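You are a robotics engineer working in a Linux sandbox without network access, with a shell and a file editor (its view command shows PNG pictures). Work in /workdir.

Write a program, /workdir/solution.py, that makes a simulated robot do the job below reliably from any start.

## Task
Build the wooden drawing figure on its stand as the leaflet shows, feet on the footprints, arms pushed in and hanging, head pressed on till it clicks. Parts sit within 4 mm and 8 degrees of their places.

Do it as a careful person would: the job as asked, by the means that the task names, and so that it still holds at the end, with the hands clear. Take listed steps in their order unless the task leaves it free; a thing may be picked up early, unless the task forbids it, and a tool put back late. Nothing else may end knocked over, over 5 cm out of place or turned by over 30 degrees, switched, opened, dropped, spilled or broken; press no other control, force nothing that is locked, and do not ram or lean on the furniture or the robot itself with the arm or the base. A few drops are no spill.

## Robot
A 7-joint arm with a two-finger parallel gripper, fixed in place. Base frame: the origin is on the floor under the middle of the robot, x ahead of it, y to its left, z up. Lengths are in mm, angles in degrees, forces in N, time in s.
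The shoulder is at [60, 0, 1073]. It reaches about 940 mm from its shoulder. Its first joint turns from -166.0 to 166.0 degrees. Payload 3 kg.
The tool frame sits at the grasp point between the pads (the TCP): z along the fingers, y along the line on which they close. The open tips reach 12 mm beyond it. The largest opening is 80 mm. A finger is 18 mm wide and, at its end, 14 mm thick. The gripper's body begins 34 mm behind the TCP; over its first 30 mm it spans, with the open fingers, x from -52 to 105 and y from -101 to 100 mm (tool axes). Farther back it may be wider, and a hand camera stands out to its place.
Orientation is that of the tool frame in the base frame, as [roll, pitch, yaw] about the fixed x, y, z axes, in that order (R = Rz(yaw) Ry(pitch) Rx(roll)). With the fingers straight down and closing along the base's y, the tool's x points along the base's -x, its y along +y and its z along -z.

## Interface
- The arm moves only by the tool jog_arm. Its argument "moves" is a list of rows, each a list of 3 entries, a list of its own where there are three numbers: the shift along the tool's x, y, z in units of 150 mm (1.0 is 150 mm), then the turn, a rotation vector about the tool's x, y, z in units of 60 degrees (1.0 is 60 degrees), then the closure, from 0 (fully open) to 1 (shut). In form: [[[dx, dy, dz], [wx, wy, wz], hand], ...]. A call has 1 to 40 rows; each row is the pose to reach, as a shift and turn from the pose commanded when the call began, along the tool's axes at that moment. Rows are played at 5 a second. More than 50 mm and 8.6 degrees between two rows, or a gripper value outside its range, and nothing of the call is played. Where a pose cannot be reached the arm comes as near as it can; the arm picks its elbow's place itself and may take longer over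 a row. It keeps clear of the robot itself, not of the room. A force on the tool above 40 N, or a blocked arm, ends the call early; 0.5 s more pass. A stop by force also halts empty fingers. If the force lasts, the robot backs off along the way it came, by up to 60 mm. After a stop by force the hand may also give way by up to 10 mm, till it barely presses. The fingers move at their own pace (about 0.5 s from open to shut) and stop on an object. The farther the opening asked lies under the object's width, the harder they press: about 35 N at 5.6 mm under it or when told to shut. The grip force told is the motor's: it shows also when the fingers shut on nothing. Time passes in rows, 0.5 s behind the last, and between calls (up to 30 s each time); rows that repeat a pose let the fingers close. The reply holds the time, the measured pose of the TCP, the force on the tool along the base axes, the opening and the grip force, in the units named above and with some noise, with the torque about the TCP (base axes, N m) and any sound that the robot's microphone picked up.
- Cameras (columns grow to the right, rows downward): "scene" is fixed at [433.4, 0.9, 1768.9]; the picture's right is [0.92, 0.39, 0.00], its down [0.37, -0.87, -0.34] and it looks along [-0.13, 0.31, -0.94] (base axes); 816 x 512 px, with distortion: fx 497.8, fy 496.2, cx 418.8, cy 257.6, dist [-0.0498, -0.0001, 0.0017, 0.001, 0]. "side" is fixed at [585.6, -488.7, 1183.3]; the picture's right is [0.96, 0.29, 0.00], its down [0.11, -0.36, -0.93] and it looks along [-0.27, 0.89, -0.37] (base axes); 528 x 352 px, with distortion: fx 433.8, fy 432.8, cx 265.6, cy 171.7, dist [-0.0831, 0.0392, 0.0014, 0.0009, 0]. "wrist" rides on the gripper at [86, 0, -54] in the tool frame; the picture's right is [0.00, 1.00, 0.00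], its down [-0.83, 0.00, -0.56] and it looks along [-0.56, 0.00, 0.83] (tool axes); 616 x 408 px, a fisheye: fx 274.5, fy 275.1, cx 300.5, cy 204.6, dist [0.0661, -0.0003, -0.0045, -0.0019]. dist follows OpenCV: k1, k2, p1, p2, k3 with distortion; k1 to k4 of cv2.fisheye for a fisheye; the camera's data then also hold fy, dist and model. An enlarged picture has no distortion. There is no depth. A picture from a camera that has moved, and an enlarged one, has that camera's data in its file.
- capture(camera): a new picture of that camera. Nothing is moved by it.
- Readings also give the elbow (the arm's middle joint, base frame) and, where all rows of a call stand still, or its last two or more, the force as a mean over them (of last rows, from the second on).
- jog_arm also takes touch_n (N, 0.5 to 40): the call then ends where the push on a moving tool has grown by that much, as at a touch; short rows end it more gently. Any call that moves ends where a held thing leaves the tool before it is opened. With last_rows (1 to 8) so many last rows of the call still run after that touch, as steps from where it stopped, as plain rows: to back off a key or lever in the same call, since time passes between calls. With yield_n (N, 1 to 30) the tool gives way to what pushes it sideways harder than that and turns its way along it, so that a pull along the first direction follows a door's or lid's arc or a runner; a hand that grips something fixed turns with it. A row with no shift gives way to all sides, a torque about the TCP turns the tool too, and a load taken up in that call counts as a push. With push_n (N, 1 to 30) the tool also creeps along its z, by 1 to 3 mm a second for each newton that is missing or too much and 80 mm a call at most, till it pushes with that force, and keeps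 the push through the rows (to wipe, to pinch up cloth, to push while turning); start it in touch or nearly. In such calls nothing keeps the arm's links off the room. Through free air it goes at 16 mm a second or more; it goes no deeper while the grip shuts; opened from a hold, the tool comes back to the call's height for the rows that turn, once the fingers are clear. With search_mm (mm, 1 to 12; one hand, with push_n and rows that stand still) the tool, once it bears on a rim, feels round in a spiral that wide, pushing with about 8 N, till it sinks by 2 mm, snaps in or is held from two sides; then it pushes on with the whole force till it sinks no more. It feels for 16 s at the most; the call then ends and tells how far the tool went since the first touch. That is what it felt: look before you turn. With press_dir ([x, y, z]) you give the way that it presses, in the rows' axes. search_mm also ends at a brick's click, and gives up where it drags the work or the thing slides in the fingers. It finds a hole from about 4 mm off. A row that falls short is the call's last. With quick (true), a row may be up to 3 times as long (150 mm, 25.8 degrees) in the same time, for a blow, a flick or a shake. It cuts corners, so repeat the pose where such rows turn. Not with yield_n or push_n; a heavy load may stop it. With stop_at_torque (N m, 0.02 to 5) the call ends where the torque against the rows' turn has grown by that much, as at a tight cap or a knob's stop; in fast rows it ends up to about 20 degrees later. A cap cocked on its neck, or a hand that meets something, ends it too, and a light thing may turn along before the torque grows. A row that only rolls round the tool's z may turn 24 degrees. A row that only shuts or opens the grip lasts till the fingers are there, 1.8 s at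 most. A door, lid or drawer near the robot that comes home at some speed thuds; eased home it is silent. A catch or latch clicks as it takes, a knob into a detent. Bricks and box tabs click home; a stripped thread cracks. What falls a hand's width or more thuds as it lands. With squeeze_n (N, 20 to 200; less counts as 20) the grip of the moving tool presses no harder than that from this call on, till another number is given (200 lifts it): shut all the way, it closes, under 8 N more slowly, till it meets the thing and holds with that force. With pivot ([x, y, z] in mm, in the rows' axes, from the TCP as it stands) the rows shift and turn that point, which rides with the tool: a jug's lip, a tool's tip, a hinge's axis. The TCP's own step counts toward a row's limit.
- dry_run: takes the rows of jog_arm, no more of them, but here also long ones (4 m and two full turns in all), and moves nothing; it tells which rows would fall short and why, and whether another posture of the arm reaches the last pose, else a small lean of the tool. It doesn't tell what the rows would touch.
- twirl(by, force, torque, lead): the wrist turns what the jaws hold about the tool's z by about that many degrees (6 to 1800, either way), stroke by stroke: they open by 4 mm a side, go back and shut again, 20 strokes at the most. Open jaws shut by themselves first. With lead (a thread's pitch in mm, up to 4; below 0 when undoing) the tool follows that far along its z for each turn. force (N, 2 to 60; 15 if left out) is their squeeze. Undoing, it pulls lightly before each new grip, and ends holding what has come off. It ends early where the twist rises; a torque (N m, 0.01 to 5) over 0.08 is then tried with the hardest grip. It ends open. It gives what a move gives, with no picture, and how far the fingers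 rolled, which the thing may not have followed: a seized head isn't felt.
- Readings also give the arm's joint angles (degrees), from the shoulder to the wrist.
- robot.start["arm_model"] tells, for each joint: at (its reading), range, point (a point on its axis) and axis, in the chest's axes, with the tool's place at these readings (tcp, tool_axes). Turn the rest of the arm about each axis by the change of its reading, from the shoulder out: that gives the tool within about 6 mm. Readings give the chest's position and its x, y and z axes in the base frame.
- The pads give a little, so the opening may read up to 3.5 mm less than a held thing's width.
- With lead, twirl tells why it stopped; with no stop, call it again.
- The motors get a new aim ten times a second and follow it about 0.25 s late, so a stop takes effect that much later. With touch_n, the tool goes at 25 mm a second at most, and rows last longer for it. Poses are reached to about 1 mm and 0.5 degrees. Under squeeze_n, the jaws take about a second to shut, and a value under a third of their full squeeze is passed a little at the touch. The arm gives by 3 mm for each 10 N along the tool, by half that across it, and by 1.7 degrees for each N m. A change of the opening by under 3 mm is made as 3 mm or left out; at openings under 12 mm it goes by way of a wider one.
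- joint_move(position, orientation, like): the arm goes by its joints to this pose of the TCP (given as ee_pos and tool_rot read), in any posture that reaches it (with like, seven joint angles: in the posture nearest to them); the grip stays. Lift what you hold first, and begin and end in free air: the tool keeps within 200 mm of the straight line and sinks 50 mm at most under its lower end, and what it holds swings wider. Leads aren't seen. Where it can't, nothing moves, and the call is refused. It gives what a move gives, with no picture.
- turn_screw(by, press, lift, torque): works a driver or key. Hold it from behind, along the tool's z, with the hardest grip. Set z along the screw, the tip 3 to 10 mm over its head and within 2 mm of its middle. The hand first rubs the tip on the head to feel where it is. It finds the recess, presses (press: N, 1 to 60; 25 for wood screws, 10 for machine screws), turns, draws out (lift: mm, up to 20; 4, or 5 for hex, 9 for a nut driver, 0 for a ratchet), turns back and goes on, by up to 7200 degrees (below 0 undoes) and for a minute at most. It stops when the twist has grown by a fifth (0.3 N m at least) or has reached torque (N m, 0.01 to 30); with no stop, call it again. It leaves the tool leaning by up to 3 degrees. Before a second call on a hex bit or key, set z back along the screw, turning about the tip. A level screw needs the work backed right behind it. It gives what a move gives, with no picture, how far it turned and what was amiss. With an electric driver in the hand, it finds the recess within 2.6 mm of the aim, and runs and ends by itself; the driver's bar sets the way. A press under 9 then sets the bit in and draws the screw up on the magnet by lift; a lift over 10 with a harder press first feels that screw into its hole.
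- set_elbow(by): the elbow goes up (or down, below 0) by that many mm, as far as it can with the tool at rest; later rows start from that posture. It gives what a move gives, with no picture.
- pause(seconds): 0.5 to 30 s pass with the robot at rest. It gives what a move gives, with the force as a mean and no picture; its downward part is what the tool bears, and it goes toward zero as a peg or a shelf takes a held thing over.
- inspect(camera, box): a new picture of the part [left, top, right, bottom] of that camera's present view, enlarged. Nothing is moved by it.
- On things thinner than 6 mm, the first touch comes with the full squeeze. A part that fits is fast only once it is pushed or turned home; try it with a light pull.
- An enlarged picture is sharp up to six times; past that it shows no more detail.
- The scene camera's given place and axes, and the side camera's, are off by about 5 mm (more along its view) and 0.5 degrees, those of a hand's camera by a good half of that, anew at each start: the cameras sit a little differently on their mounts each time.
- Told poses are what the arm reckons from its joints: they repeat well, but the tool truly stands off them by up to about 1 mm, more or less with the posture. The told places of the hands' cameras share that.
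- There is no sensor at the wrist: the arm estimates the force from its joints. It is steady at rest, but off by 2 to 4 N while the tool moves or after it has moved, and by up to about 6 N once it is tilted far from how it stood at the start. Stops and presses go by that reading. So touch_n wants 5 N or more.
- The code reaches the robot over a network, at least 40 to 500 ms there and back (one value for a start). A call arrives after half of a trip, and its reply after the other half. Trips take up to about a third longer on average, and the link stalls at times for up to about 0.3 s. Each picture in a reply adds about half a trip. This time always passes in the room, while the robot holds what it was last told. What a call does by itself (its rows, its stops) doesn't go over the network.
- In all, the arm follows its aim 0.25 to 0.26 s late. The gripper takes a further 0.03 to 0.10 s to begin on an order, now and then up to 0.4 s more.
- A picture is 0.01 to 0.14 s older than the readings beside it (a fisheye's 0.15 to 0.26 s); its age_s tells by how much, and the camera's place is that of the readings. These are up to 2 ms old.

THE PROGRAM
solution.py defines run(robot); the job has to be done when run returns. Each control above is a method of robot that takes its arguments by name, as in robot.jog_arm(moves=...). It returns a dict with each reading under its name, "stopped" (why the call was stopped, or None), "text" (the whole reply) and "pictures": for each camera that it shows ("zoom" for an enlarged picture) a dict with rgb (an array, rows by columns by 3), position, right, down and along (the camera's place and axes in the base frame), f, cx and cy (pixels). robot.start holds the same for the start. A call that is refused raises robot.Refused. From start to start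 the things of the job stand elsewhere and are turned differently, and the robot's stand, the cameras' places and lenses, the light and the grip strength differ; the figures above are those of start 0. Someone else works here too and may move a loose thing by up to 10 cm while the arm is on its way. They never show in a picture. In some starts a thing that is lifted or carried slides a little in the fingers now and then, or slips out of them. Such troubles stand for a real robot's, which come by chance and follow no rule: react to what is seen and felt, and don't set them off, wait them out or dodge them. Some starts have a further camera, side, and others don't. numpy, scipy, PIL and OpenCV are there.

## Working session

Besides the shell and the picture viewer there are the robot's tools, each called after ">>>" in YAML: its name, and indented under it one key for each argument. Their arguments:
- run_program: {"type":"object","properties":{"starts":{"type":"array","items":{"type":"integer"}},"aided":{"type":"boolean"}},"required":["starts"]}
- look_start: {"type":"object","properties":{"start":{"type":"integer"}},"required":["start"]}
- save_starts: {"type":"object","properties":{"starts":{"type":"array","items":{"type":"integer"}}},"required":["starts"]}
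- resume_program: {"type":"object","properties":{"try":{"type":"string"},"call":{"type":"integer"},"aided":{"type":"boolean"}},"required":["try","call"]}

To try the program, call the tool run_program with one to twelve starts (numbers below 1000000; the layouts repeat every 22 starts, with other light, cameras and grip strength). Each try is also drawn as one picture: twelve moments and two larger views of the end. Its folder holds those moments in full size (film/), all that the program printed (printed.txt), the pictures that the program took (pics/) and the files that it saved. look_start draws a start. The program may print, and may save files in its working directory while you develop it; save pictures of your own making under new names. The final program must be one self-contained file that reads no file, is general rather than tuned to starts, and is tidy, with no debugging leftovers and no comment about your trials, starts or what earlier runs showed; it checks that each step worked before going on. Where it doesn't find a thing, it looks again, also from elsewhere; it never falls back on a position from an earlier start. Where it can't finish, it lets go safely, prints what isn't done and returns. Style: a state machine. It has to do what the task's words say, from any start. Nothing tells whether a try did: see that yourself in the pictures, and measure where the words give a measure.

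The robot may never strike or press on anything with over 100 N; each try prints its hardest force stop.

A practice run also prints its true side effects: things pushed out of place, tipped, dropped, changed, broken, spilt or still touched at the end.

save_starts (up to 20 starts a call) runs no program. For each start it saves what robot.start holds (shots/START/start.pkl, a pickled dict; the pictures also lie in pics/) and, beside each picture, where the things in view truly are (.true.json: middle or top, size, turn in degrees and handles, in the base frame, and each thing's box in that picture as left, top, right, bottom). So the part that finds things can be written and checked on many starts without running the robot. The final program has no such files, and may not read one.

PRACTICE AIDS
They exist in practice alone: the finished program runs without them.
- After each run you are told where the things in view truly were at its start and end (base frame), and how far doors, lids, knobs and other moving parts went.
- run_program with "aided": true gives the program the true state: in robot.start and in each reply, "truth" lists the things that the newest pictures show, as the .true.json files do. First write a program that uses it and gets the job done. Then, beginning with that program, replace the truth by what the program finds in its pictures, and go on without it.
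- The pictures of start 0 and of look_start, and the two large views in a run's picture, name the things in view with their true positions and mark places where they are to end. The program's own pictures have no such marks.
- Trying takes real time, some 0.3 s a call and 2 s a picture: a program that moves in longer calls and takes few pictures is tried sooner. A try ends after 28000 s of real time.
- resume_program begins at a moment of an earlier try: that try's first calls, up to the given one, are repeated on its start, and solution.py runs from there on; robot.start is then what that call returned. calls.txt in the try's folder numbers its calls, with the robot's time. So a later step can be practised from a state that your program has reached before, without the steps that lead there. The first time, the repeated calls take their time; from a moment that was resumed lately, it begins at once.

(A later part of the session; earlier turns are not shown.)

```bash
cd /workdir && cat src/e_room.py src/e_tell.py; cat dev/wrap.py
```

```text
# ---------------------------------------------------------------------------------------------------- the room

def hand_boxes(gap, margin):
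    """The hand as boxes (low and high corners in the tool frame), grown by `margin` safety margins.

    The fingers come first, then the body, the box at its back, the camera, the flange, its handle and its lead.
    """
    y = gap / 2
    finger = np.array([[-9, y, -8, 9, y + 14, 11.4, 2], [-10, y + 1, -21, 10, y + 21, -8, 2.5],
                       [-11, y + 1, -34, 11, y + 27, -21, 3]])
    boxes = np.vstack([finger, finger[:, [0, 4, 2, 3, 1, 5, 6]] * [1, -1, 1, 1, -1, 1, 1],
                       [[-21, -103, -102, 21, 103, -34, 5], [-32, -50, -102, 32, 50, -76, 5],
                        [-53, -18, -82, 0, 18, -39, 5], [0, -18, -102, 112, 18, -40, 5],
                        [-45, -45, -165, 45, 45, -100, 6], [-66, -72, -150, 0, 0, -106, 4],
                        [-8, 0, -128, 8, 103, -100, 4]]])
    return boxes[:, :3] - margin * boxes[:, 6:], boxes[:, 3:6] + margin * boxes[:, 6:]


def hand_pieces(gap, margin=1):
    corners = box((0, 0, 0), (1, 1, 1))
    return [low + corners * (high - low) for low, high in zip(*hand_boxes(gap, margin))]


def share_in_sight(tools, points, gap, load=()):
    """For each tool pose, the share of the points that the hand camera sees past the hand and the load's pieces."""
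    local = apply(np.linalg.inv(tools @ CAMERA), points)
    rays, flat = local / np.linalg.norm(local, axis=-1, keepdims=True), local[..., :2] / np.maximum(local[..., 2:], 5)
    seen = (np.abs(rays[..., 0]) < 0.75) & (np.abs(rays[..., 1]) < 0.6) & (rays[..., 2] > 0.5)
    for block in [*hand_pieces(gap, 0.5)[:7], *load]:
        cone = apply(invert(CAMERA), block)
        sides = ConvexHull(cone[:, :2] / np.maximum(cone[:, 2:], 5)).equations
        seen &= (flat @ sides[:, :2].T + sides[:, 2]).max(-1) > 0.02
    return seen.mean(1)


class Cloud:
    """Points on things, sorted into cells so that only those near the hand need be looked at."""

    def __init__(self, points, cell=12):
        _, first, self.cell_of = np.unique(points // cell, axis=0, return_index=True, return_inverse=True)
        self.points, self.span = points.T.astype(np.float32), 1.5 * cell
        self.samples = self.points[:, first]

    def from_hand(self, tools, gap, margin=1):
        """For each tool pose, how far the hand stays from the points (about, 30 at most; below 0 it hits one)."""
        low, high = (corner.astype(np.float32).T[..., None] for corner in hand_boxes(gap, margin))
        middle, half = (low + high) / 2, (high - low) / 2

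        def distances(tool, points):
            x, y, z = np.abs((tool[:3, :3].T @ (points - tool[:3, 3:]))[:, None] - middle) - half
            return np.maximum(np.maximum(x, y), z).min(0)

        nearest = []
        for tool in np.reshape(tools, (-1, 4, 4)).astype(np.float32):
            cells = np.flatnonzero(np.abs(self.samples - tool[:3, 3:]).max(0) < 230)
            rough = distances(tool, self.samples[:, cells])
            bound = rough.min(initial=30)
            if bound >= 0:
                near = np.zeros(self.samples.shape[1], bool)
                near[cells[rough < bound + self.span]] = True
                bound = distances(tool, self.points[:, near[self.cell_of.ravel()]]).min(initial=30)
            nearest.append(bound)
        return np.array(nearest, float)


class Room:
    """What is known of the table and the things on it. `shunned` lists tool poses at which a step went wrong."""

    def __init__(self):
        self.table_height = NOMINAL_TABLE_HEIGHT
        self.table = None
        self.stand = self.leaflet = self.hanger = None
        self.boards, self.loose, self.built = [], [], {}
        self.clutter = np.zeros((0, 3))
        self.shunned = []

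    def fixtures(self):
        return [thing for thing in (self.stand, self.leaflet, self.hanger) if thing]

    def parts(self):
        return self.loose + list(self.built.values())

    def ground(self, points):
        """The height of what lies under each point: table, board or stand."""
        height = np.full(points.shape[:-1], float(self.table_height))
        for board in self.boards:
            within = np.all(np.abs(apply(invert(board.T), points)[..., :2]) < board.shape.high[:2] + 2, -1)
            height[within] = board.T[2, 3]
        if self.stand:
            within = np.linalg.norm(points[..., :2] - self.stand.T[:2, 3], axis=-1) < self.stand.shape.high[0] + 2
            height[within] = self.stand.T[2, 3]
        return height

    def headroom(self, points):
        """How far points are above the ground and before the wall; till the leaflet is seen, above all things."""
        if not self.leaflet:
            return points[..., 2] - self.table_height - TALLEST_THING
        before_wall = self.leaflet.shape.high[1] - apply(invert(self.leaflet.T), points)[..., 1]
        return np.minimum(points[..., 2] - self.ground(points), before_wall)

    def obstacles(self, without=None):
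        pins = [apply(board.T, BOARD_PINS) for board in self.boards
                if not self.hanger or np.linalg.norm(self.hanger.T[:3, 3] - board.T[:3, 3]) > 200]
        things = [thing.skin for thing in self.fixtures() + self.parts() if thing is not without]
        return np.vstack([self.clutter] + pins + things)

    def drawn(self, name):
        """A slot's pose as the leaflet shows it."""
        return self.stand.T @ SLOTS[name].T

    def seat(self, slot):
        """A slot's pose on its carriers as they were last seen."""
        T = self.drawn(slot.name)
        if not slot.carriers:
            return T
        if slot.kind == "arm":
            return self.built["chest block"].T @ invert(self.drawn("chest block")) @ T
        tips = [Z * self.built[name].shape.high[2] for name in slot.carriers]
        seen = np.array([apply(self.built[name].T, tip) for name, tip in zip(slot.carriers, tips)])
        drawn = np.array([apply(self.drawn(name), tip) for name, tip in zip(slot.carriers, tips)])
        twist = azimuth_of((seen[-1] - seen[0]) @ T[:3, :3]) if len(tips) > 1 else 0
        return moved(T @ turn(Z, twist), np.mean(seen - drawn, 0))

    def misfit(self, slot):
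        """How far a built part stands out of its seat, and how far it is turned about its peg where that matters."""
        local = invert(self.seat(slot)) @ self.built[slot.name].T
        return local[:3, 3] @ slot.axis, 0.0 if slot.kind in ROUND else rotation_vector(local[:3, :3]) @ slot.axis

    def sits_within(self, slot, most_out, most_spin):
        out, spin = self.misfit(slot)
        return out <= most_out and abs(spin) <= most_spin

    def open_slots(self):
        """The empty slots of the first step that is not done."""
        return next(filter(None, ([slot for slot in step if slot.name not in self.built] for step in STEPS)), [])

    def with_built(self, part, slot):
        """The room as it will be once this loose part is in that slot."""
        room = copy.copy(self)
        room.loose = [other for other in self.loose if other is not part]
        room.built = {**self.built, slot.name: Thing(slot.kind, self.seat(slot))}
        return room


class Clearance:
    """Tells how near the robot comes to the room's things, leaving one of them out."""

    def __init__(self, room, chain, without=None):
        self.room, self.chain = room, chain
        points = np.vstack([room.obstacles(without), np.zeros(3)])
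        self.cloud, self.tree = Cloud(points), cKDTree(points)

    def of_hand(self, tools, gaps):
        """The hand's distance from things at these poses and openings; below 0 also in the ground or the wall."""
        tools = np.reshape(tools, (-1, 4, 4))
        gaps, distance = np.broadcast_to(gaps, len(tools)), np.zeros(len(tools))
        for gap in np.unique(gaps):
            rows = np.flatnonzero(gaps == gap)
            depth = self.room.headroom(apply(tools[rows], np.vstack(hand_pieces(gap)))).min(1)
            distance[rows] = np.where(depth < 0, depth, np.inf)
            rows = rows[depth > -5]
            distance[rows] = np.minimum(distance[rows], self.cloud.from_hand(tools[rows], gap))
        return distance

    def of_load(self, poses, shape):
        """The distance from things of a carried part at these poses."""
        points = apply(np.reshape(poses, (-1, 4, 4)), shape.skin[::3])
        return np.minimum(self.tree.query(points, distance_upper_bound=60)[0].min(1), 60) - 2

    def of_links(self, q):
        """The distance from things of the wrist and the forearm, taken as balls."""
        tools, joints, directions = self.chain.forward(q)
        elbow, wrist, hinge = joints[:, 3], joints[:, 4], directions[:, 5]
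        balls = [(apply(tools, [[0, 0, z]])[:, 0], 55) for z in (-190, -245)]
        balls += [(wrist + side * hinge, 66) for side in (-65, 0, 65)]
        balls += [(wrist + share * (elbow - wrist), 95) for share in (0.25, 0.5, 0.75, 1)]
        return np.min([np.minimum(self.tree.query(centre, distance_upper_bound=radius + 30)[0],
                                  self.room.headroom(centre)) - radius for centre, radius in balls], 0)


# ---------------------------------------------------------------------------------------------------- measuring

FINE = (4, 2, 1, 0.5, 0.5)
WIDE = (12, 7, 4, 2, 1, 0.5)


def best_fit(fit_from, guess, other_guesses):
    """The fit from a guess; if that is poor, the best of it and of the fits from other guesses."""
    fit = fit_from(guess, FINE)
    if fit.support > GOOD_SUPPORT:
        return fit
    fits = [fit] + [fit_from(T, WIDE) for T in [guess, *other_guesses]]
    return max(fits, key=lambda fit: fit.support * min(1.0, fit.seen / (0.6 * fits[0].seen + 1)))


def masks_of(views, things):
    """For each view, where the hand or one of these things is."""
    pieces = [piece for thing in things for piece in thing.pieces]
    return [view.covered | view.silhouette(pieces, 3) for view in views]


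def measure_loose(views, room, part):
    """The fit of a loose part near where it was last seen."""
    upright = part.T[2, 2] > 0.999
    weight = doubt((4, 4, 0.7 if len(views) > 1 else 0.05), (0.1, 0.1, 5) if upright else (0.5, 0.5, 5))
    hidden = hiding_masks(views, part, room.parts() + [room.hanger] * bool(room.hanger))
    return best_fit(lambda T, reaches: fit_pose(views, part.shape.pieces, T, weight, reaches, hidden=hidden),
                    part.T, [])


def measure_held(view, room, tool, part):
    """The fit of the part in the jaws, which may have slid, turned or rolled between the pads."""
    axis, pivot = part.T[:3, 2], apply(invert(part.T), tool[:3, 3]) * Z
    weight = doubt((1.5, 1, 1.5), (1, 3, 1), tool[:3, :3])
    weight[3:, 3:] = np.linalg.inv(np.linalg.inv(weight[3:, 3:]) + 6 ** 2 * np.outer(axis, axis))
    slid = [moved(turn(tool[:3, 1], angle, tool[:3, 3]) @ part.T, -Z * drop)
            for angle in (0, 12, -12, 25, -25, 40, -40) for drop in (0, 9)]
    hidden = masks_of([view], room.parts())
    return best_fit(lambda T, reaches: fit_pose([view], part.shape.pieces, T, weight, (*reaches, 0.5), hidden=hidden,
                                                step=3, pivot=pivot), part.T, slid[1:])


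def measure_built(views, room, slot, turning=True):
    """The fit of a built part, which may stand out of its seat or, if `turning`, be turned about its peg."""
    part = room.built[slot.name]
    free = slot.axis ** 2 * (turning and slot.kind not in ROUND)
    weight = doubt((3, 3, 3), (1 if slot.kind == "arm" else 0.1) + 10 * free, part.T[:3, :3])
    hidden = masks_of(views, [other for other in room.parts() + [room.hanger] if other and other is not part])
    turned = [part.T @ turn(slot.axis, a) for a in (15, -15, 30, -30, 50, -50, 75, -75)] if free.any() else []
    return best_fit(lambda T, reaches: fit_pose(views, part.shape.pieces, T, weight, reaches, hidden=hidden,
                                                pivot=np.zeros(3)), part.T, turned)


def measure_lean(view, room):
    """The fit of the chest, which gives way sideways as the figure leans."""
    chest, weight = room.built["chest block"], doubt((6, 6, 0.4), (0.3, 0.3, 1.5))
    hidden = masks_of([view], [part for part in room.parts() if part is not chest])
    return best_fit(lambda T, reaches: fit_pose([view], chest.shape.pieces, T, weight, reaches, hidden=hidden),
                    chest.T, [moved(chest.T, by) for by in ring(Z, 6, 6)])


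def measure_footprints(views, room):
    """The fit of the stand, by what shows of its footprints."""
    hidden, weight = masks_of(views, room.parts()), doubt((3, 3, 0.7), (0.01, 0.01, 0.05))
    return best_fit(lambda T, reaches: fit_pose(views, FOOTPRINTS, T, weight, reaches, cream, hidden), room.stand.T, [])


def find_figure(views, room):
    """The pose of the stand, with what is built on it, after it may have been moved; or None."""
    stand = find_stand(views, room.table_height, room.stand.T[:3, 3], 150)
    if not stand or not room.built:
        return stand and stand.T
    pieces = [apply(invert(room.stand.T), piece) for part in room.built.values() for piece in part.pieces]
    upright, weight = pose(stand.T[:3, 3], room.stand.T[:3, :3]), doubt((3, 3, 0.01), (0.001, 0.001, 10))
    upright[2, 3] = room.stand.T[2, 3]
    fit = best_fit(lambda T, reaches: fit_pose(views, pieces, T, weight, reaches), upright,
                   [upright @ turn(Z, yaw) for yaw in range(20, 360, 20)])
    return fit.T if fit.support > LEAST_SUPPORT else stand.T


# ======================================================================== development only
import time as _time, pickle as _pickle, traceback as _tb, json as _json
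import builtins as _b
_LOG = open('log.txt', 'w')
def print(*a, **k):
    _b.print(*a, **k, file=_LOG, flush=True)
    if _LOUD or str(a[0]).startswith(('TROUBLES', 'MISFIT', 'Not done', 'The figure', 'Traceback', 'CRASH')): _b.print(*a, **k)
_LOUD = False
np.set_printoptions(precision=1, suppress=True, linewidth=200)
_S = dict(n=0, calls=0, truth=None, clock=0, t0=_time.time(), job=None, fits=[])
class _Robot:
    def __init__(s, r): s._r = r; s.start = r.start; s.Refused = r.Refused
    def __getattr__(s, name):
        f = getattr(s._r, name)
        def call(**a):
            try: rep = f(**a)
            except s.Refused as e:
                print('      REFUSED', name, e, {k: np.round(v) for k, v in a.items() if k != 'moves'}, 'from', np.round(_S['rep']['joint angles'])); raise
            _S['calls'] += 1; _S['clock'] = rep.get('clock', _S['clock'])
            if 'truth' in rep: _S['truth'] = rep['truth']
            if rep.get('heard'): print('      heard', rep['heard'], 'call', _S['calls'])
            if rep.get('stopped') and 'touch_n' not in a: print('      stopped', rep['stopped'], rep.get('contact_force'))
            if 'contact_force' in rep: _S['rep'] = rep; _S['F'] = rep['contact_force']
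            if a.get('touch_n', 0) > 20: print('      push', a['touch_n'], rep['stopped'], rep['contact_force'], rep['ee_pos'])
            return rep
        return call
def _patch(cls, name, after):
    f = getattr(cls, name) if isinstance(cls, type) else cls[name]
    def g(*a, **k):
        r = f(*a, **k); after(r, *a, **k); return r
    g.__name__ = name
    setattr(cls, name, g) if isinstance(cls, type) else cls.__setitem__(name, g)
def _tag(v, *a, **k): v.call = _S['calls']; v.at = a[0].at.copy(); v.gap = a[0].gap
_patch(Hand, 'photograph', _tag)
def _save(tag, views, pieces, fit):
    ims = []
    for v in views:
        im = np.clip(v.rgb[..., ::-1], 0, 255).astype(np.uint8).copy(); im[v.covered] //= 2
        for u in v.outline([apply(fit.T, p) for p in pieces], 9)[1]:
            cv2.circle(im, (int(u[0] * 16), int(u[1] * 16)), 20, (255, 0, 255), -1, cv2.LINE_AA, 4)
        ims.append(cv2.resize(im, (520, 520), interpolation=cv2.INTER_AREA))
    ims = ims[-6:]
    cv2.imwrite('f%04d_%s.jpg' % (_S['calls'], tag.replace(' ', '_')), np.hstack(ims), [cv2.IMWRITE_JPEG_QUALITY, 80])
def _d(T0, T1, R=np.eye(3), at=np.zeros(3)):
    return '%s %s' % ((apply(T1, at) - apply(T0, at)) @ R, rotation_vector(T1[:3, :3] @ T0[:3, :3].T) @ R)
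def _ml(fit, views, room, part):
    print('    loose %-11s n%d sup %.2f/%d d %s' % (part.kind, len(views), fit.support, fit.seen, _d(part.T, fit.T, at=part.shape.middle)))
    _save('loose ' + part.kind, views, part.shape.pieces, fit)
def _mh(fit, view, room, tool, part):
    print('    held  %-11s sup %.2f/%d d %s gap %.1f' % (part.kind, fit.support, fit.seen, _d(part.T, fit.T, tool[:3, :3], apply(invert(part.T), tool[:3, 3])), view.gap))
    _save('held ' + part.kind, [view], part.shape.pieces, fit)
def _mb(fit, views, room, slot, turning=True):
    D = room.drawn(slot.name)
    print('    built %-15s n%d sup %.2f/%d vs drawn %s' % (slot.name, len(views), fit.support, fit.seen, _d(D, fit.T, room.stand.T[:3, :3])))
    if not turning or slot.name == list(room.built)[-1] or fit.support < 0.5: _save('built ' + slot.name, views, SHAPES[slot.kind].pieces, fit)
def _mf(fit, views, room):
    print('    prints n%d sup %.2f/%d d %s' % (len(views), fit.support, fit.seen, _d(room.stand.T, fit.T))); _save('prints', views, FOOTPRINTS, fit)
for _n, _f in (('measure_loose', _ml), ('measure_held', _mh), ('measure_built', _mb), ('measure_footprints', _mf)): _patch(globals(), _n, _f)
_patch(globals(), 'fit_mount', lambda r, *a: print('    mount', r[0][:3, 3], rotation_vector(r[0][:3, :3]).round(2).tolist(), 'sup %.2f' % r[1].support, 'stand', r[1].T[:3, 3], round(azimuth_of(r[1].T[:3, 0]), 1)))
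_patch(globals(), 'find_parts', lambda r, *a: print('    parts', [(p.kind, p.middle.round().astype(int).tolist(), round(angle_between(p.T[:3, 2], Z))) for p in r[0]], 'strays', len(r[1])))
_patch(globals(), 'shows_strays', lambda r, *a: r and print('    strays seen'))
_patch(Job, 'press', lambda r, s, seated, force: print('    press %d -> h %.1f F %s gap %.1f' % (force, r, _S['rep']['contact_force'], s.hand.gap)))
_patch(Job, 'tool_at_joint', lambda r, s, by: abs(by @ s.plan.goal.out) < 0.01 and print('    hover err', ((lambda e: e - s.plan.goal.out * (e @ s.plan.goal.out))((s.hand.at - r)[:3, 3])).round(2).tolist(), 'hop', by))
def _lean(r, s):
    g = s.plan.goal; R = axes(Z, -g.out); tip = (apply(s.hand.carried().T, [27, 0, 0]) - apply(g.T, [11, 0, 0])) @ R
    print('  tip', tip, 'lean %.1f' % r, 'F', np.array(_S.get('F', [0, 0, 0])) @ R)
_patch(Job, 'lean', _lean)
_patch(globals(), 'measure_lean', lambda fit, view, room: (print('    leanfit %.2f/%d' % (fit.support, fit.seen), end=''), _save('lean', [view], SHAPES['chest block'].pieces, fit)))
_patch(Job, 'sights', lambda r, s, target, h, c: print('    sights h %.0f' % h, [((p - r[0])[:3, 3].round().astype(int).tolist(), round(float(share_in_sight(p[None], target, s.hand.gap, s.hand.load.pieces)[0]), 2)) for p in r[1]]))
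def _describe(plan, room):
    G = plan.grip.on(plan.part); P = plan.goal.T @ plan.grip.T; S = room.stand.T
    return '%s tilt %.0f cost %.2f | z %.1f open %.0f/%.0f tw %d%s | pick lean %.0f | place lean %.0f from %.0f cam %s spin %d | exit %s' % (plan.goal.slot.name if plan.goal.slot else 'REST ' + plan.part.kind, angle_between(plan.part.T[:3, 2], Z), plan.cost, plan.grip.T[2, 3], plan.grip.width, plan.grip.opening, plan.grip.twist, ' over' * plan.grip.overhead, lean_of(G), lean_of(P), azimuth_of(-P[:3, 2] @ S[:3, :3]), 'up' if P[2, 0] > 0.05 else 'down' if P[2, 0] < -.05 else '-', plan.goal.spin, np.round(plan.exit[-1]) if len(plan.exit) else '')
def _dump(job, state):
    h = job.hand
    d = dict(room=job.room, plan=job.plan, zones=job.zones, way_back=job.way_back, at_figure=job.at_figure, clicked=job.clicked, counts=job.counts, state=state,
             hand={k: getattr(h, k) for k in ('closure', 'load', 'camera_offset', 'rested', 'mount', 'gains', 'at', 'q', 'gap')}, chain=vars(h.chain), lens={k: (v if k != 'rgb' else np.zeros(v.shape, bool)[:, :, :0]) for k, v in h.lens.items()})
    def plain(o, memo={}):
        if isinstance(o, (Thing, Room, Plan, Grip, Goal, TableTop)):
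            if id(o) not in seen: seen[id(o)] = r = {'__cls': type(o).__name__}; r.update({k: plain(v) for k, v in vars(o).items()})
            return seen[id(o)]
        if isinstance(o, Slot): return {'__slot': o.name}
        if isinstance(o, dict): return {k: plain(v) for k, v in o.items()}
        if isinstance(o, list): return [plain(v) for v in o]
        if isinstance(o, np.ndarray) and o.size > 20000 and o.dtype == float: return o.astype(np.float16)
        return o
    seen = {}
    import lzma
    open('s%04d_%s.xz' % (_S['calls'], state), 'wb').write(lzma.compress(_pickle.dumps(plain(d)), preset=0))
def _unplain(o, seen):
    if isinstance(o, dict):
        if '__slot' in o: return SLOTS[o['__slot']]
        if '__cls' in o:
            if id(o) not in seen:
                seen[id(o)] = r = object.__new__(globals()[o['__cls']]); vars(r).update({k: _unplain(v, seen) for k, v in o.items() if k != '__cls'})
            return seen[id(o)]
        return {k: _unplain(v, seen) for k, v in o.items()}
    if isinstance(o, list): return [_unplain(v, seen) for v in o]
    if isinstance(o, np.ndarray) and o.dtype == np.float16: return o.astype(float)
    return o
def _undump(blob):
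    import lzma
    return _unplain(_pickle.loads(lzma.decompress(blob)), {})
_RESUME = None
def run(robot):
    robot = _Robot(robot); first = 'find_stand'
    if _RESUME:
        import base64
        d = _undump(base64.b64decode(_RESUME[1])); _S['calls'] = _RESUME[0]
        job = object.__new__(Job); h = object.__new__(Hand); h.robot = robot; h.chain = object.__new__(Chain); vars(h.chain).update(d['chain']); h.lens = d['lens']; vars(h).update(d['hand']); h.stopped = None; h.heard = ''
        job.robot, job.hand, job.chain, job.room = robot, h, h.chain, d['room']; job.pilot = Pilot(h, job.room); job.counts = Counter(d['counts'])
        for k in ('plan', 'zones', 'way_back', 'at_figure'): setattr(job, k, d[k])
        first = d['state']; job.clicked = d.get('clicked', False); job.room.shunned = getattr(job.room, 'shunned', [])
        if job.room.table and not hasattr(job.room.table, 'plain'): job.room.table.plain = job.room.table.inland
    else: job = Job(robot)
    state = getattr(job, first); troubles = []; plan = None
    while state:
        name = state.__name__
        if job.plan is not plan and job.plan: plan = job.plan; print('  PLAN', _describe(plan, job.room))
        print('[%d|%.0fs|%.0f] %s' % (_S['calls'], _S['clock'], _time.time() - _S['t0'], name))
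        if name in ('choose', 'approach', 'check', 'check_hold', 'align', 'recover', 'survey', 'set_on', 'push_in', 'press_head'): _dump(job, name)
        if _STOP and _STOP(job, name): break
        try: state = state()
        except Trouble as trouble:
            print('  TROUBLE %s: %s' % (name, trouble)); troubles.append('%d %s: %s' % (_S['calls'], name, str(trouble)[:60])); state = job.after_trouble(state)
        except Exception:
            print('CRASH', _tb.format_exc()[-900:]); break
    print('TROUBLES', troubles); print('MISFIT', {n: np.round(job.room.misfit(SLOTS[n]), 1).tolist() for n in job.room.built}); job.report()
_STOP = None
```

```bash
cd /workdir && cat src/c_vision.py
```

```text
# ---------------------------------------------------------------------------------------------------- pictures

def ramp(x, low, high):
    return np.clip((x - low) / (high - low), 0, 1)


def colour_traits(rgb):
    """Warmth (red over blue), redness beyond that of the parts' wood, and brightness of balanced colours."""
    red, green, blue = np.moveaxis(np.log(rgb + 14), -1, 0)
    return red - blue, red - green - 0.39 * (red - blue), rgb[..., 1]


def wood(rgb):
    warmth, redness, light = colour_traits(rgb)
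    return ramp(warmth, 0.17, 0.31) * ramp(redness, 0.1, 0.055) * ramp(redness, -0.115, -0.07) * ramp(light, 12, 28)


def cream(rgb):
    warmth, redness, light = colour_traits(rgb)
    return ramp(redness, 0.03, -0.02) * ramp(warmth, 0.03, 0.1) * ramp(light, 30, 50)


def brown(rgb):
    return ramp(colour_traits(rgb)[1], 0.015, 0.05)


def green(rgb):
    warmth, redness, _ = colour_traits(rgb)
    return ramp(redness, -0.04, -0.08) * ramp(warmth, 0.2, 0.12)


def grey(rgb):
    warmth, redness, light = colour_traits(rgb)
    return ramp(np.abs(redness), 0.07, 0.04) * ramp(warmth, 0.22, 0.12) * ramp(light, 45, 75)


def dark(rgb):
    warmth, redness, light = colour_traits(rgb)
    return ramp(light, 125, 85) * ramp(warmth, 0.08, 0.0) * ramp(redness, -0.07, -0.04)


def white_balance(rgb, otherwise):
    """Channel gains that make the grey boards neutral, judged from the green table top."""
    pixels = cv2.blur(rgb, (5, 5))[::4, ::4].reshape(-1, 3) + 1.0
    u, v = np.log(pixels[:, 0] / pixels[:, 1]), np.log(pixels[:, 2] / pixels[:, 1])
    table = (u + v < -0.18) & (u < 0.02) & (pixels[:, 1] > 60) & (pixels[:, 1] < 235)
    if table.mean() < 0.04:
        return otherwise
    return np.exp([-0.145 - np.median(u[table]), 0, -0.09 - np.median(v[table])])


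def balanced(rgb, gains):
    """Balanced colours; where bright light has cut off the red, it is made up from green and blue."""
    colours = (rgb * gains).astype(np.float32)
    red = (colours[..., 1] + 14) ** (1 / 0.61) / (colours[..., 2] + 14) ** (0.39 / 0.61) - 14
    colours[..., 0] = np.where(rgb[..., 0] > 243, np.maximum(colours[..., 0], red), colours[..., 0])
    return colours


def camera_pose(picture):
    R = np.column_stack([picture["right"], picture["down"], picture["along"]])
    return pose(picture["position"], Rotation.from_matrix(R).as_matrix())


class View:
    """A picture without distortion, with its camera's pose; `covered` marks where the hand is in the way."""

    def __init__(self, picture, gains):
        rgb, self.f = picture["rgb"], picture["f"]
        self.centre = np.array([picture["cx"], picture["cy"]], float)
        self.size = np.array(rgb.shape[1::-1])
        if any(picture.get("dist", ())):
            K = np.array([[self.f, 0, self.centre[0]], [0, picture["fy"], self.centre[1]], [0, 0, 1]])
            plain = np.array([[self.f, 0, self.centre[0]], [0, self.f, self.centre[1]], [0, 0, 1]])
            rgb = cv2.undistort(rgb, K, np.array(picture["dist"], float), None, plain)
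        self.gains = white_balance(rgb, gains)
        self.rgb = cv2.GaussianBlur(balanced(rgb, self.gains), (0, 0), 0.8)
        self.told = self.T = camera_pose(picture)
        self.covered = np.zeros(rgb.shape[:2], bool)
        self.maps = {}

    def colour_map(self, colour):
        """How much each pixel has this colour; not a number where it tells nothing."""
        if colour not in self.maps:
            self.maps[colour] = np.where(self.covered, np.nan, colour(self.rgb)).astype(np.float32)
        return self.maps[colour]

    def project(self, points):
        local = (np.asarray(points) - self.T[:3, 3]) @ self.T[:3, :3]
        return self.f * local[..., :2] / np.maximum(local[..., 2:], 5) + self.centre

    def sample(self, image, pixels, outside):
        """The image's values at these pixels."""
        column, row = np.moveaxis(np.rint(pixels).astype(int), -1, 0)
        within = (column >= 0) & (row >= 0) & (column < self.size[0]) & (row < self.size[1])
        return np.where(within, image[row * within, column * within], outside)

    def on_plane(self, pixels, height):
        rays = np.column_stack([(pixels - self.centre) / self.f, np.ones(len(pixels))]) @ self.T[:3, :3].T
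        return self.T[:3, 3] + rays * ((height - self.T[2, 3]) / np.minimum(rays[:, 2:], -1e-3))

    def scale(self, point):
        """Pixels for each mm at this point."""
        return self.f / max((point - self.T[:3, 3]) @ self.T[:3, 2], 5)

    def silhouette(self, pieces, grow=0):
        mask = np.zeros(self.covered.shape, np.uint8)
        for piece in pieces:
            if ((piece - self.T[:3, 3]) @ self.T[:3, 2]).max() > 5:
                hull = cv2.convexHull(np.rint(np.clip(self.project(piece), -2e4, 2e4) * 8).astype(np.int32))
                cv2.fillConvexPoly(mask, hull, 1, shift=3)
        if grow:
            mask = cv2.dilate(mask, cv2.getStructuringElement(cv2.MORPH_ELLIPSE, (2 * grow + 1,) * 2))
        return mask > 0

    def outline(self, pieces, step):
        """Points on the outline of a body, with their pixels and outward normals in the picture."""
        found, polygons = [], []
        for number, piece in enumerate(pieces):
            pixels = self.project(piece)
            hull = cv2.convexHull(pixels.astype(np.float32), returnPoints=False)[:, 0]
            if len(hull) < 3:
                continue
            sides = pixels[np.roll(hull, -1)] - pixels[hull]
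            lengths = np.linalg.norm(sides, axis=1) + 1e-9
            normals = sides[:, ::-1] * [1, -1] / lengths[:, None]
            ends = np.cumsum(lengths)
            stations = np.arange(step / 2, min(ends[-1], 1500 * step), step)
            side = np.searchsorted(ends, stations)
            back = ((ends[side] - stations) / lengths[side])[:, None]
            points = piece[hull[side]] * back + piece[np.roll(hull, -1)[side]] * (1 - back)
            found.append(np.column_stack([points, normals[side], np.full(len(side), number)]))
            polygons.append((number, normals, np.sum(normals * pixels[hull], 1)))
        found = np.vstack(found + [np.zeros((0, 6))])
        points, normals, owner = found[:, :3], found[:, 3:5], found[:, 5]
        pixels = self.project(points)
        free = np.ones(len(points), bool)
        for number, sides, offsets in polygons:
            free &= (owner == number) | (((pixels + normals) @ sides.T - offsets).max(1) > 0)
        return points[free], pixels[free], normals[free]

    def edges(self, pixels, normals, reach, colour):
        """Along each normal, the offset to the likeliest edge of a body of this colour, and how clear it is."""
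        steps = np.arange(-reach - 4, reach + 5)
        line = (pixels[:, None] + steps[:, None] * normals[:, None]).astype(np.float32)
        rgb = cv2.remap(self.rgb, line[..., 0], line[..., 1], cv2.INTER_LINEAR, borderMode=cv2.BORDER_REPLICATE)
        likeness, level = colour(rgb), np.log(rgb + 30)
        i, rows = np.arange(4, len(steps) - 4), np.arange(len(pixels))
        jump = level[:, i + 1] - level[:, i - 1]
        change = np.linalg.norm(jump - 0.6 * jump.mean(2, keepdims=True), axis=2)
        inner, outer = (likeness[:, i - 2] + likeness[:, i - 3]) / 2, (likeness[:, i + 3] + likeness[:, i + 4]) / 2
        clear = inner * (1 - 0.8 * outer) * change / (change + 0.06)
        best = np.argmax(clear * np.exp(-0.5 * (steps[i] / reach) ** 2), 1)
        at = i[best]
        first, last = rgb[rows, at - 3], rgb[rows, at + 3]
        span = (first - last)[:, None]
        share = np.sum((rgb[rows[:, None], at[:, None] + np.arange(-2, 3)] - last[:, None]) * span, 2)
        share = np.clip(share / (np.sum(span ** 2, 2) + 1e-6), 0, 1)
        return steps[at] - 2.5 + share.sum(1), clear[rows, best]

    def match(self, pieces, reach, colour, hidden, step):
        """Outline points that can be seen, their normals, the offsets to the edges and the edges' clearness."""
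        points, pixels, normals = self.outline(pieces, step)
        seen = ~(self.sample(hidden, pixels - 3 * normals, True) | self.sample(hidden, pixels + 3 * normals, True))
        if not seen.any():
            return points[seen], normals[seen], np.zeros(0), np.zeros(0)
        return (points[seen], normals[seen]) + self.edges(pixels[seen], normals[seen], reach, colour)

    def pull(self, points, normals):
        """How many pixels each point moves along its normal for each mm that it moves in the room."""
        local = (points - self.T[:3, 3]) @ self.T[:3, :3]
        slope = np.column_stack([normals, -np.sum(normals * local[:, :2], 1) / local[:, 2]])
        return (slope * (self.f / local[:, 2:])) @ self.T[:3, :3].T


def doubt(along, about, R=np.eye(3)):
    """The weight of a guess of a pose that is this many mm and degrees unsure, along and about the axes R."""
    weight = np.zeros((6, 6))
    weight[:3, :3] = R @ np.diag(np.ones(3) / np.square(along)) @ R.T
    weight[3:, 3:] = R @ np.diag(np.ones(3) / np.square(about)) @ R.T
    return weight


@dataclass
class Fit:
    T: np.ndarray
    support: float
    seen: int


def edge_equations(view, pieces, about, reach, colour, hidden, step):
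    """One row for each outline point: how it moves with the body (6 numbers), its offset from the edge, the edge's
    clearness, and the offsets that count as usual and as right."""
    scale = view.scale(about)
    span = int(np.clip(reach * scale, 3, 70))
    points, normals, offsets, clear = view.match(pieces, span, colour, hidden, step)
    pull, ones = view.pull(points, normals), np.ones(len(points))
    return np.column_stack([pull, np.radians(np.cross(points - about, pull)), offsets, clear,
                            ones * max(0.7, span / 5), ones * max(1.5, 0.3 * scale)])


def robust_move(rows, weight, away):
    """The move that best meets the rows and a guess, heeding stray rows little, and which rows it meets."""
    J, (offsets, clear, spread, tolerance) = rows[:, :-4], rows[:, -4:].T
    move = np.zeros(len(away))
    for widen in (3, 2, 1.4, 1, 1):
        trust = ramp(clear, 0.05, 0.45) / (1 + ((offsets - J @ move) / (spread * widen)) ** 2) ** 1.5
        trust = trust / (2 * spread) ** 2
        move = np.linalg.solve((J.T * trust) @ J + weight, (J.T * trust) @ offsets - weight @ away)
    return move, (np.abs(offsets - J @ move) < tolerance) & (clear > 0.08)


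def fit_pose(views, pieces, guess, weight, reaches, colour=wood, hidden=None, step=5, pivot=None):
    """Moves a body from a guess till its outline lies on the edges in the views, sought within `reaches` (mm).

    The guess's weight holds for the body's middle or for `pivot`. The result's support is the share of the visible
    outline that found an edge.
    """
    hidden = hidden or [view.covered for view in views]
    corners = np.vstack(pieces)
    middle = (corners.min(0) + corners.max(0)) / 2 if pivot is None else pivot
    T, agreed = guess, np.zeros(0)
    for reach in reaches:
        about, placed = apply(T, middle), [apply(T, p) for p in pieces]
        rows = np.vstack([edge_equations(view, placed, about, reach, colour, mask, step)
                          for view, mask in zip(views, hidden)])
        away = np.r_[about - apply(guess, middle), rotation_vector(T[:3, :3] @ guess[:3, :3].T)]
        move, agreed = robust_move(rows, weight, away)
        T = moved(turn(move[3:], 1, about) @ T, move[:3])
    return Fit(T, float(agreed.mean()) if len(agreed) else 0.0, len(agreed))


def fit_mount(views, stand):
    """How the hand camera truly sits on its mount, from views of the footprints; with the fit of the stand.

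    The unknowns are the stand's move, the mount's error and, for each view, how far the arm stands off its readings.
    """
    spread = np.r_[50, 50, 50, 0.01, 0.01, 50, 2.5, 2.5, 4, 0.35, 0.35, 0.35, np.full(3 * len(views), 0.5)]
    error = np.zeros(len(spread))
    for reach in (10, 8, 6, 4, 2, 1, 0.6, 0.6):
        mount, about, rows = moved(turn(error[9:12], 1), error[6:9]), stand[:3, 3], []
        for view, stray, own in zip(views, error[12:].reshape(-1, 3), np.eye(len(views))):
            view.T = moved(view.told @ mount, stray)
            body = edge_equations(view, [apply(stand, p) for p in FOOTPRINTS], about, reach, cream, view.covered, 6)
            pull, R = body[:, :3], view.T[:3, :3]
            swing = body[:, 3:6] + np.radians(np.cross(about - view.T[:3, 3], pull))
            rows.append(np.column_stack([body[:, :6], -pull @ R, -swing @ R, np.kron(own, -pull), body[:, 6:]]))
        move, agreed = robust_move(np.vstack(rows), np.diag(spread ** -2), error)
        stand = moved(turn(move[3:6], 1, about) @ stand, move[:3])
        error[6:] += move[6:]
    return mount, Fit(stand, float(agreed.mean()) if len(agreed) else 0.0, len(agreed))
```

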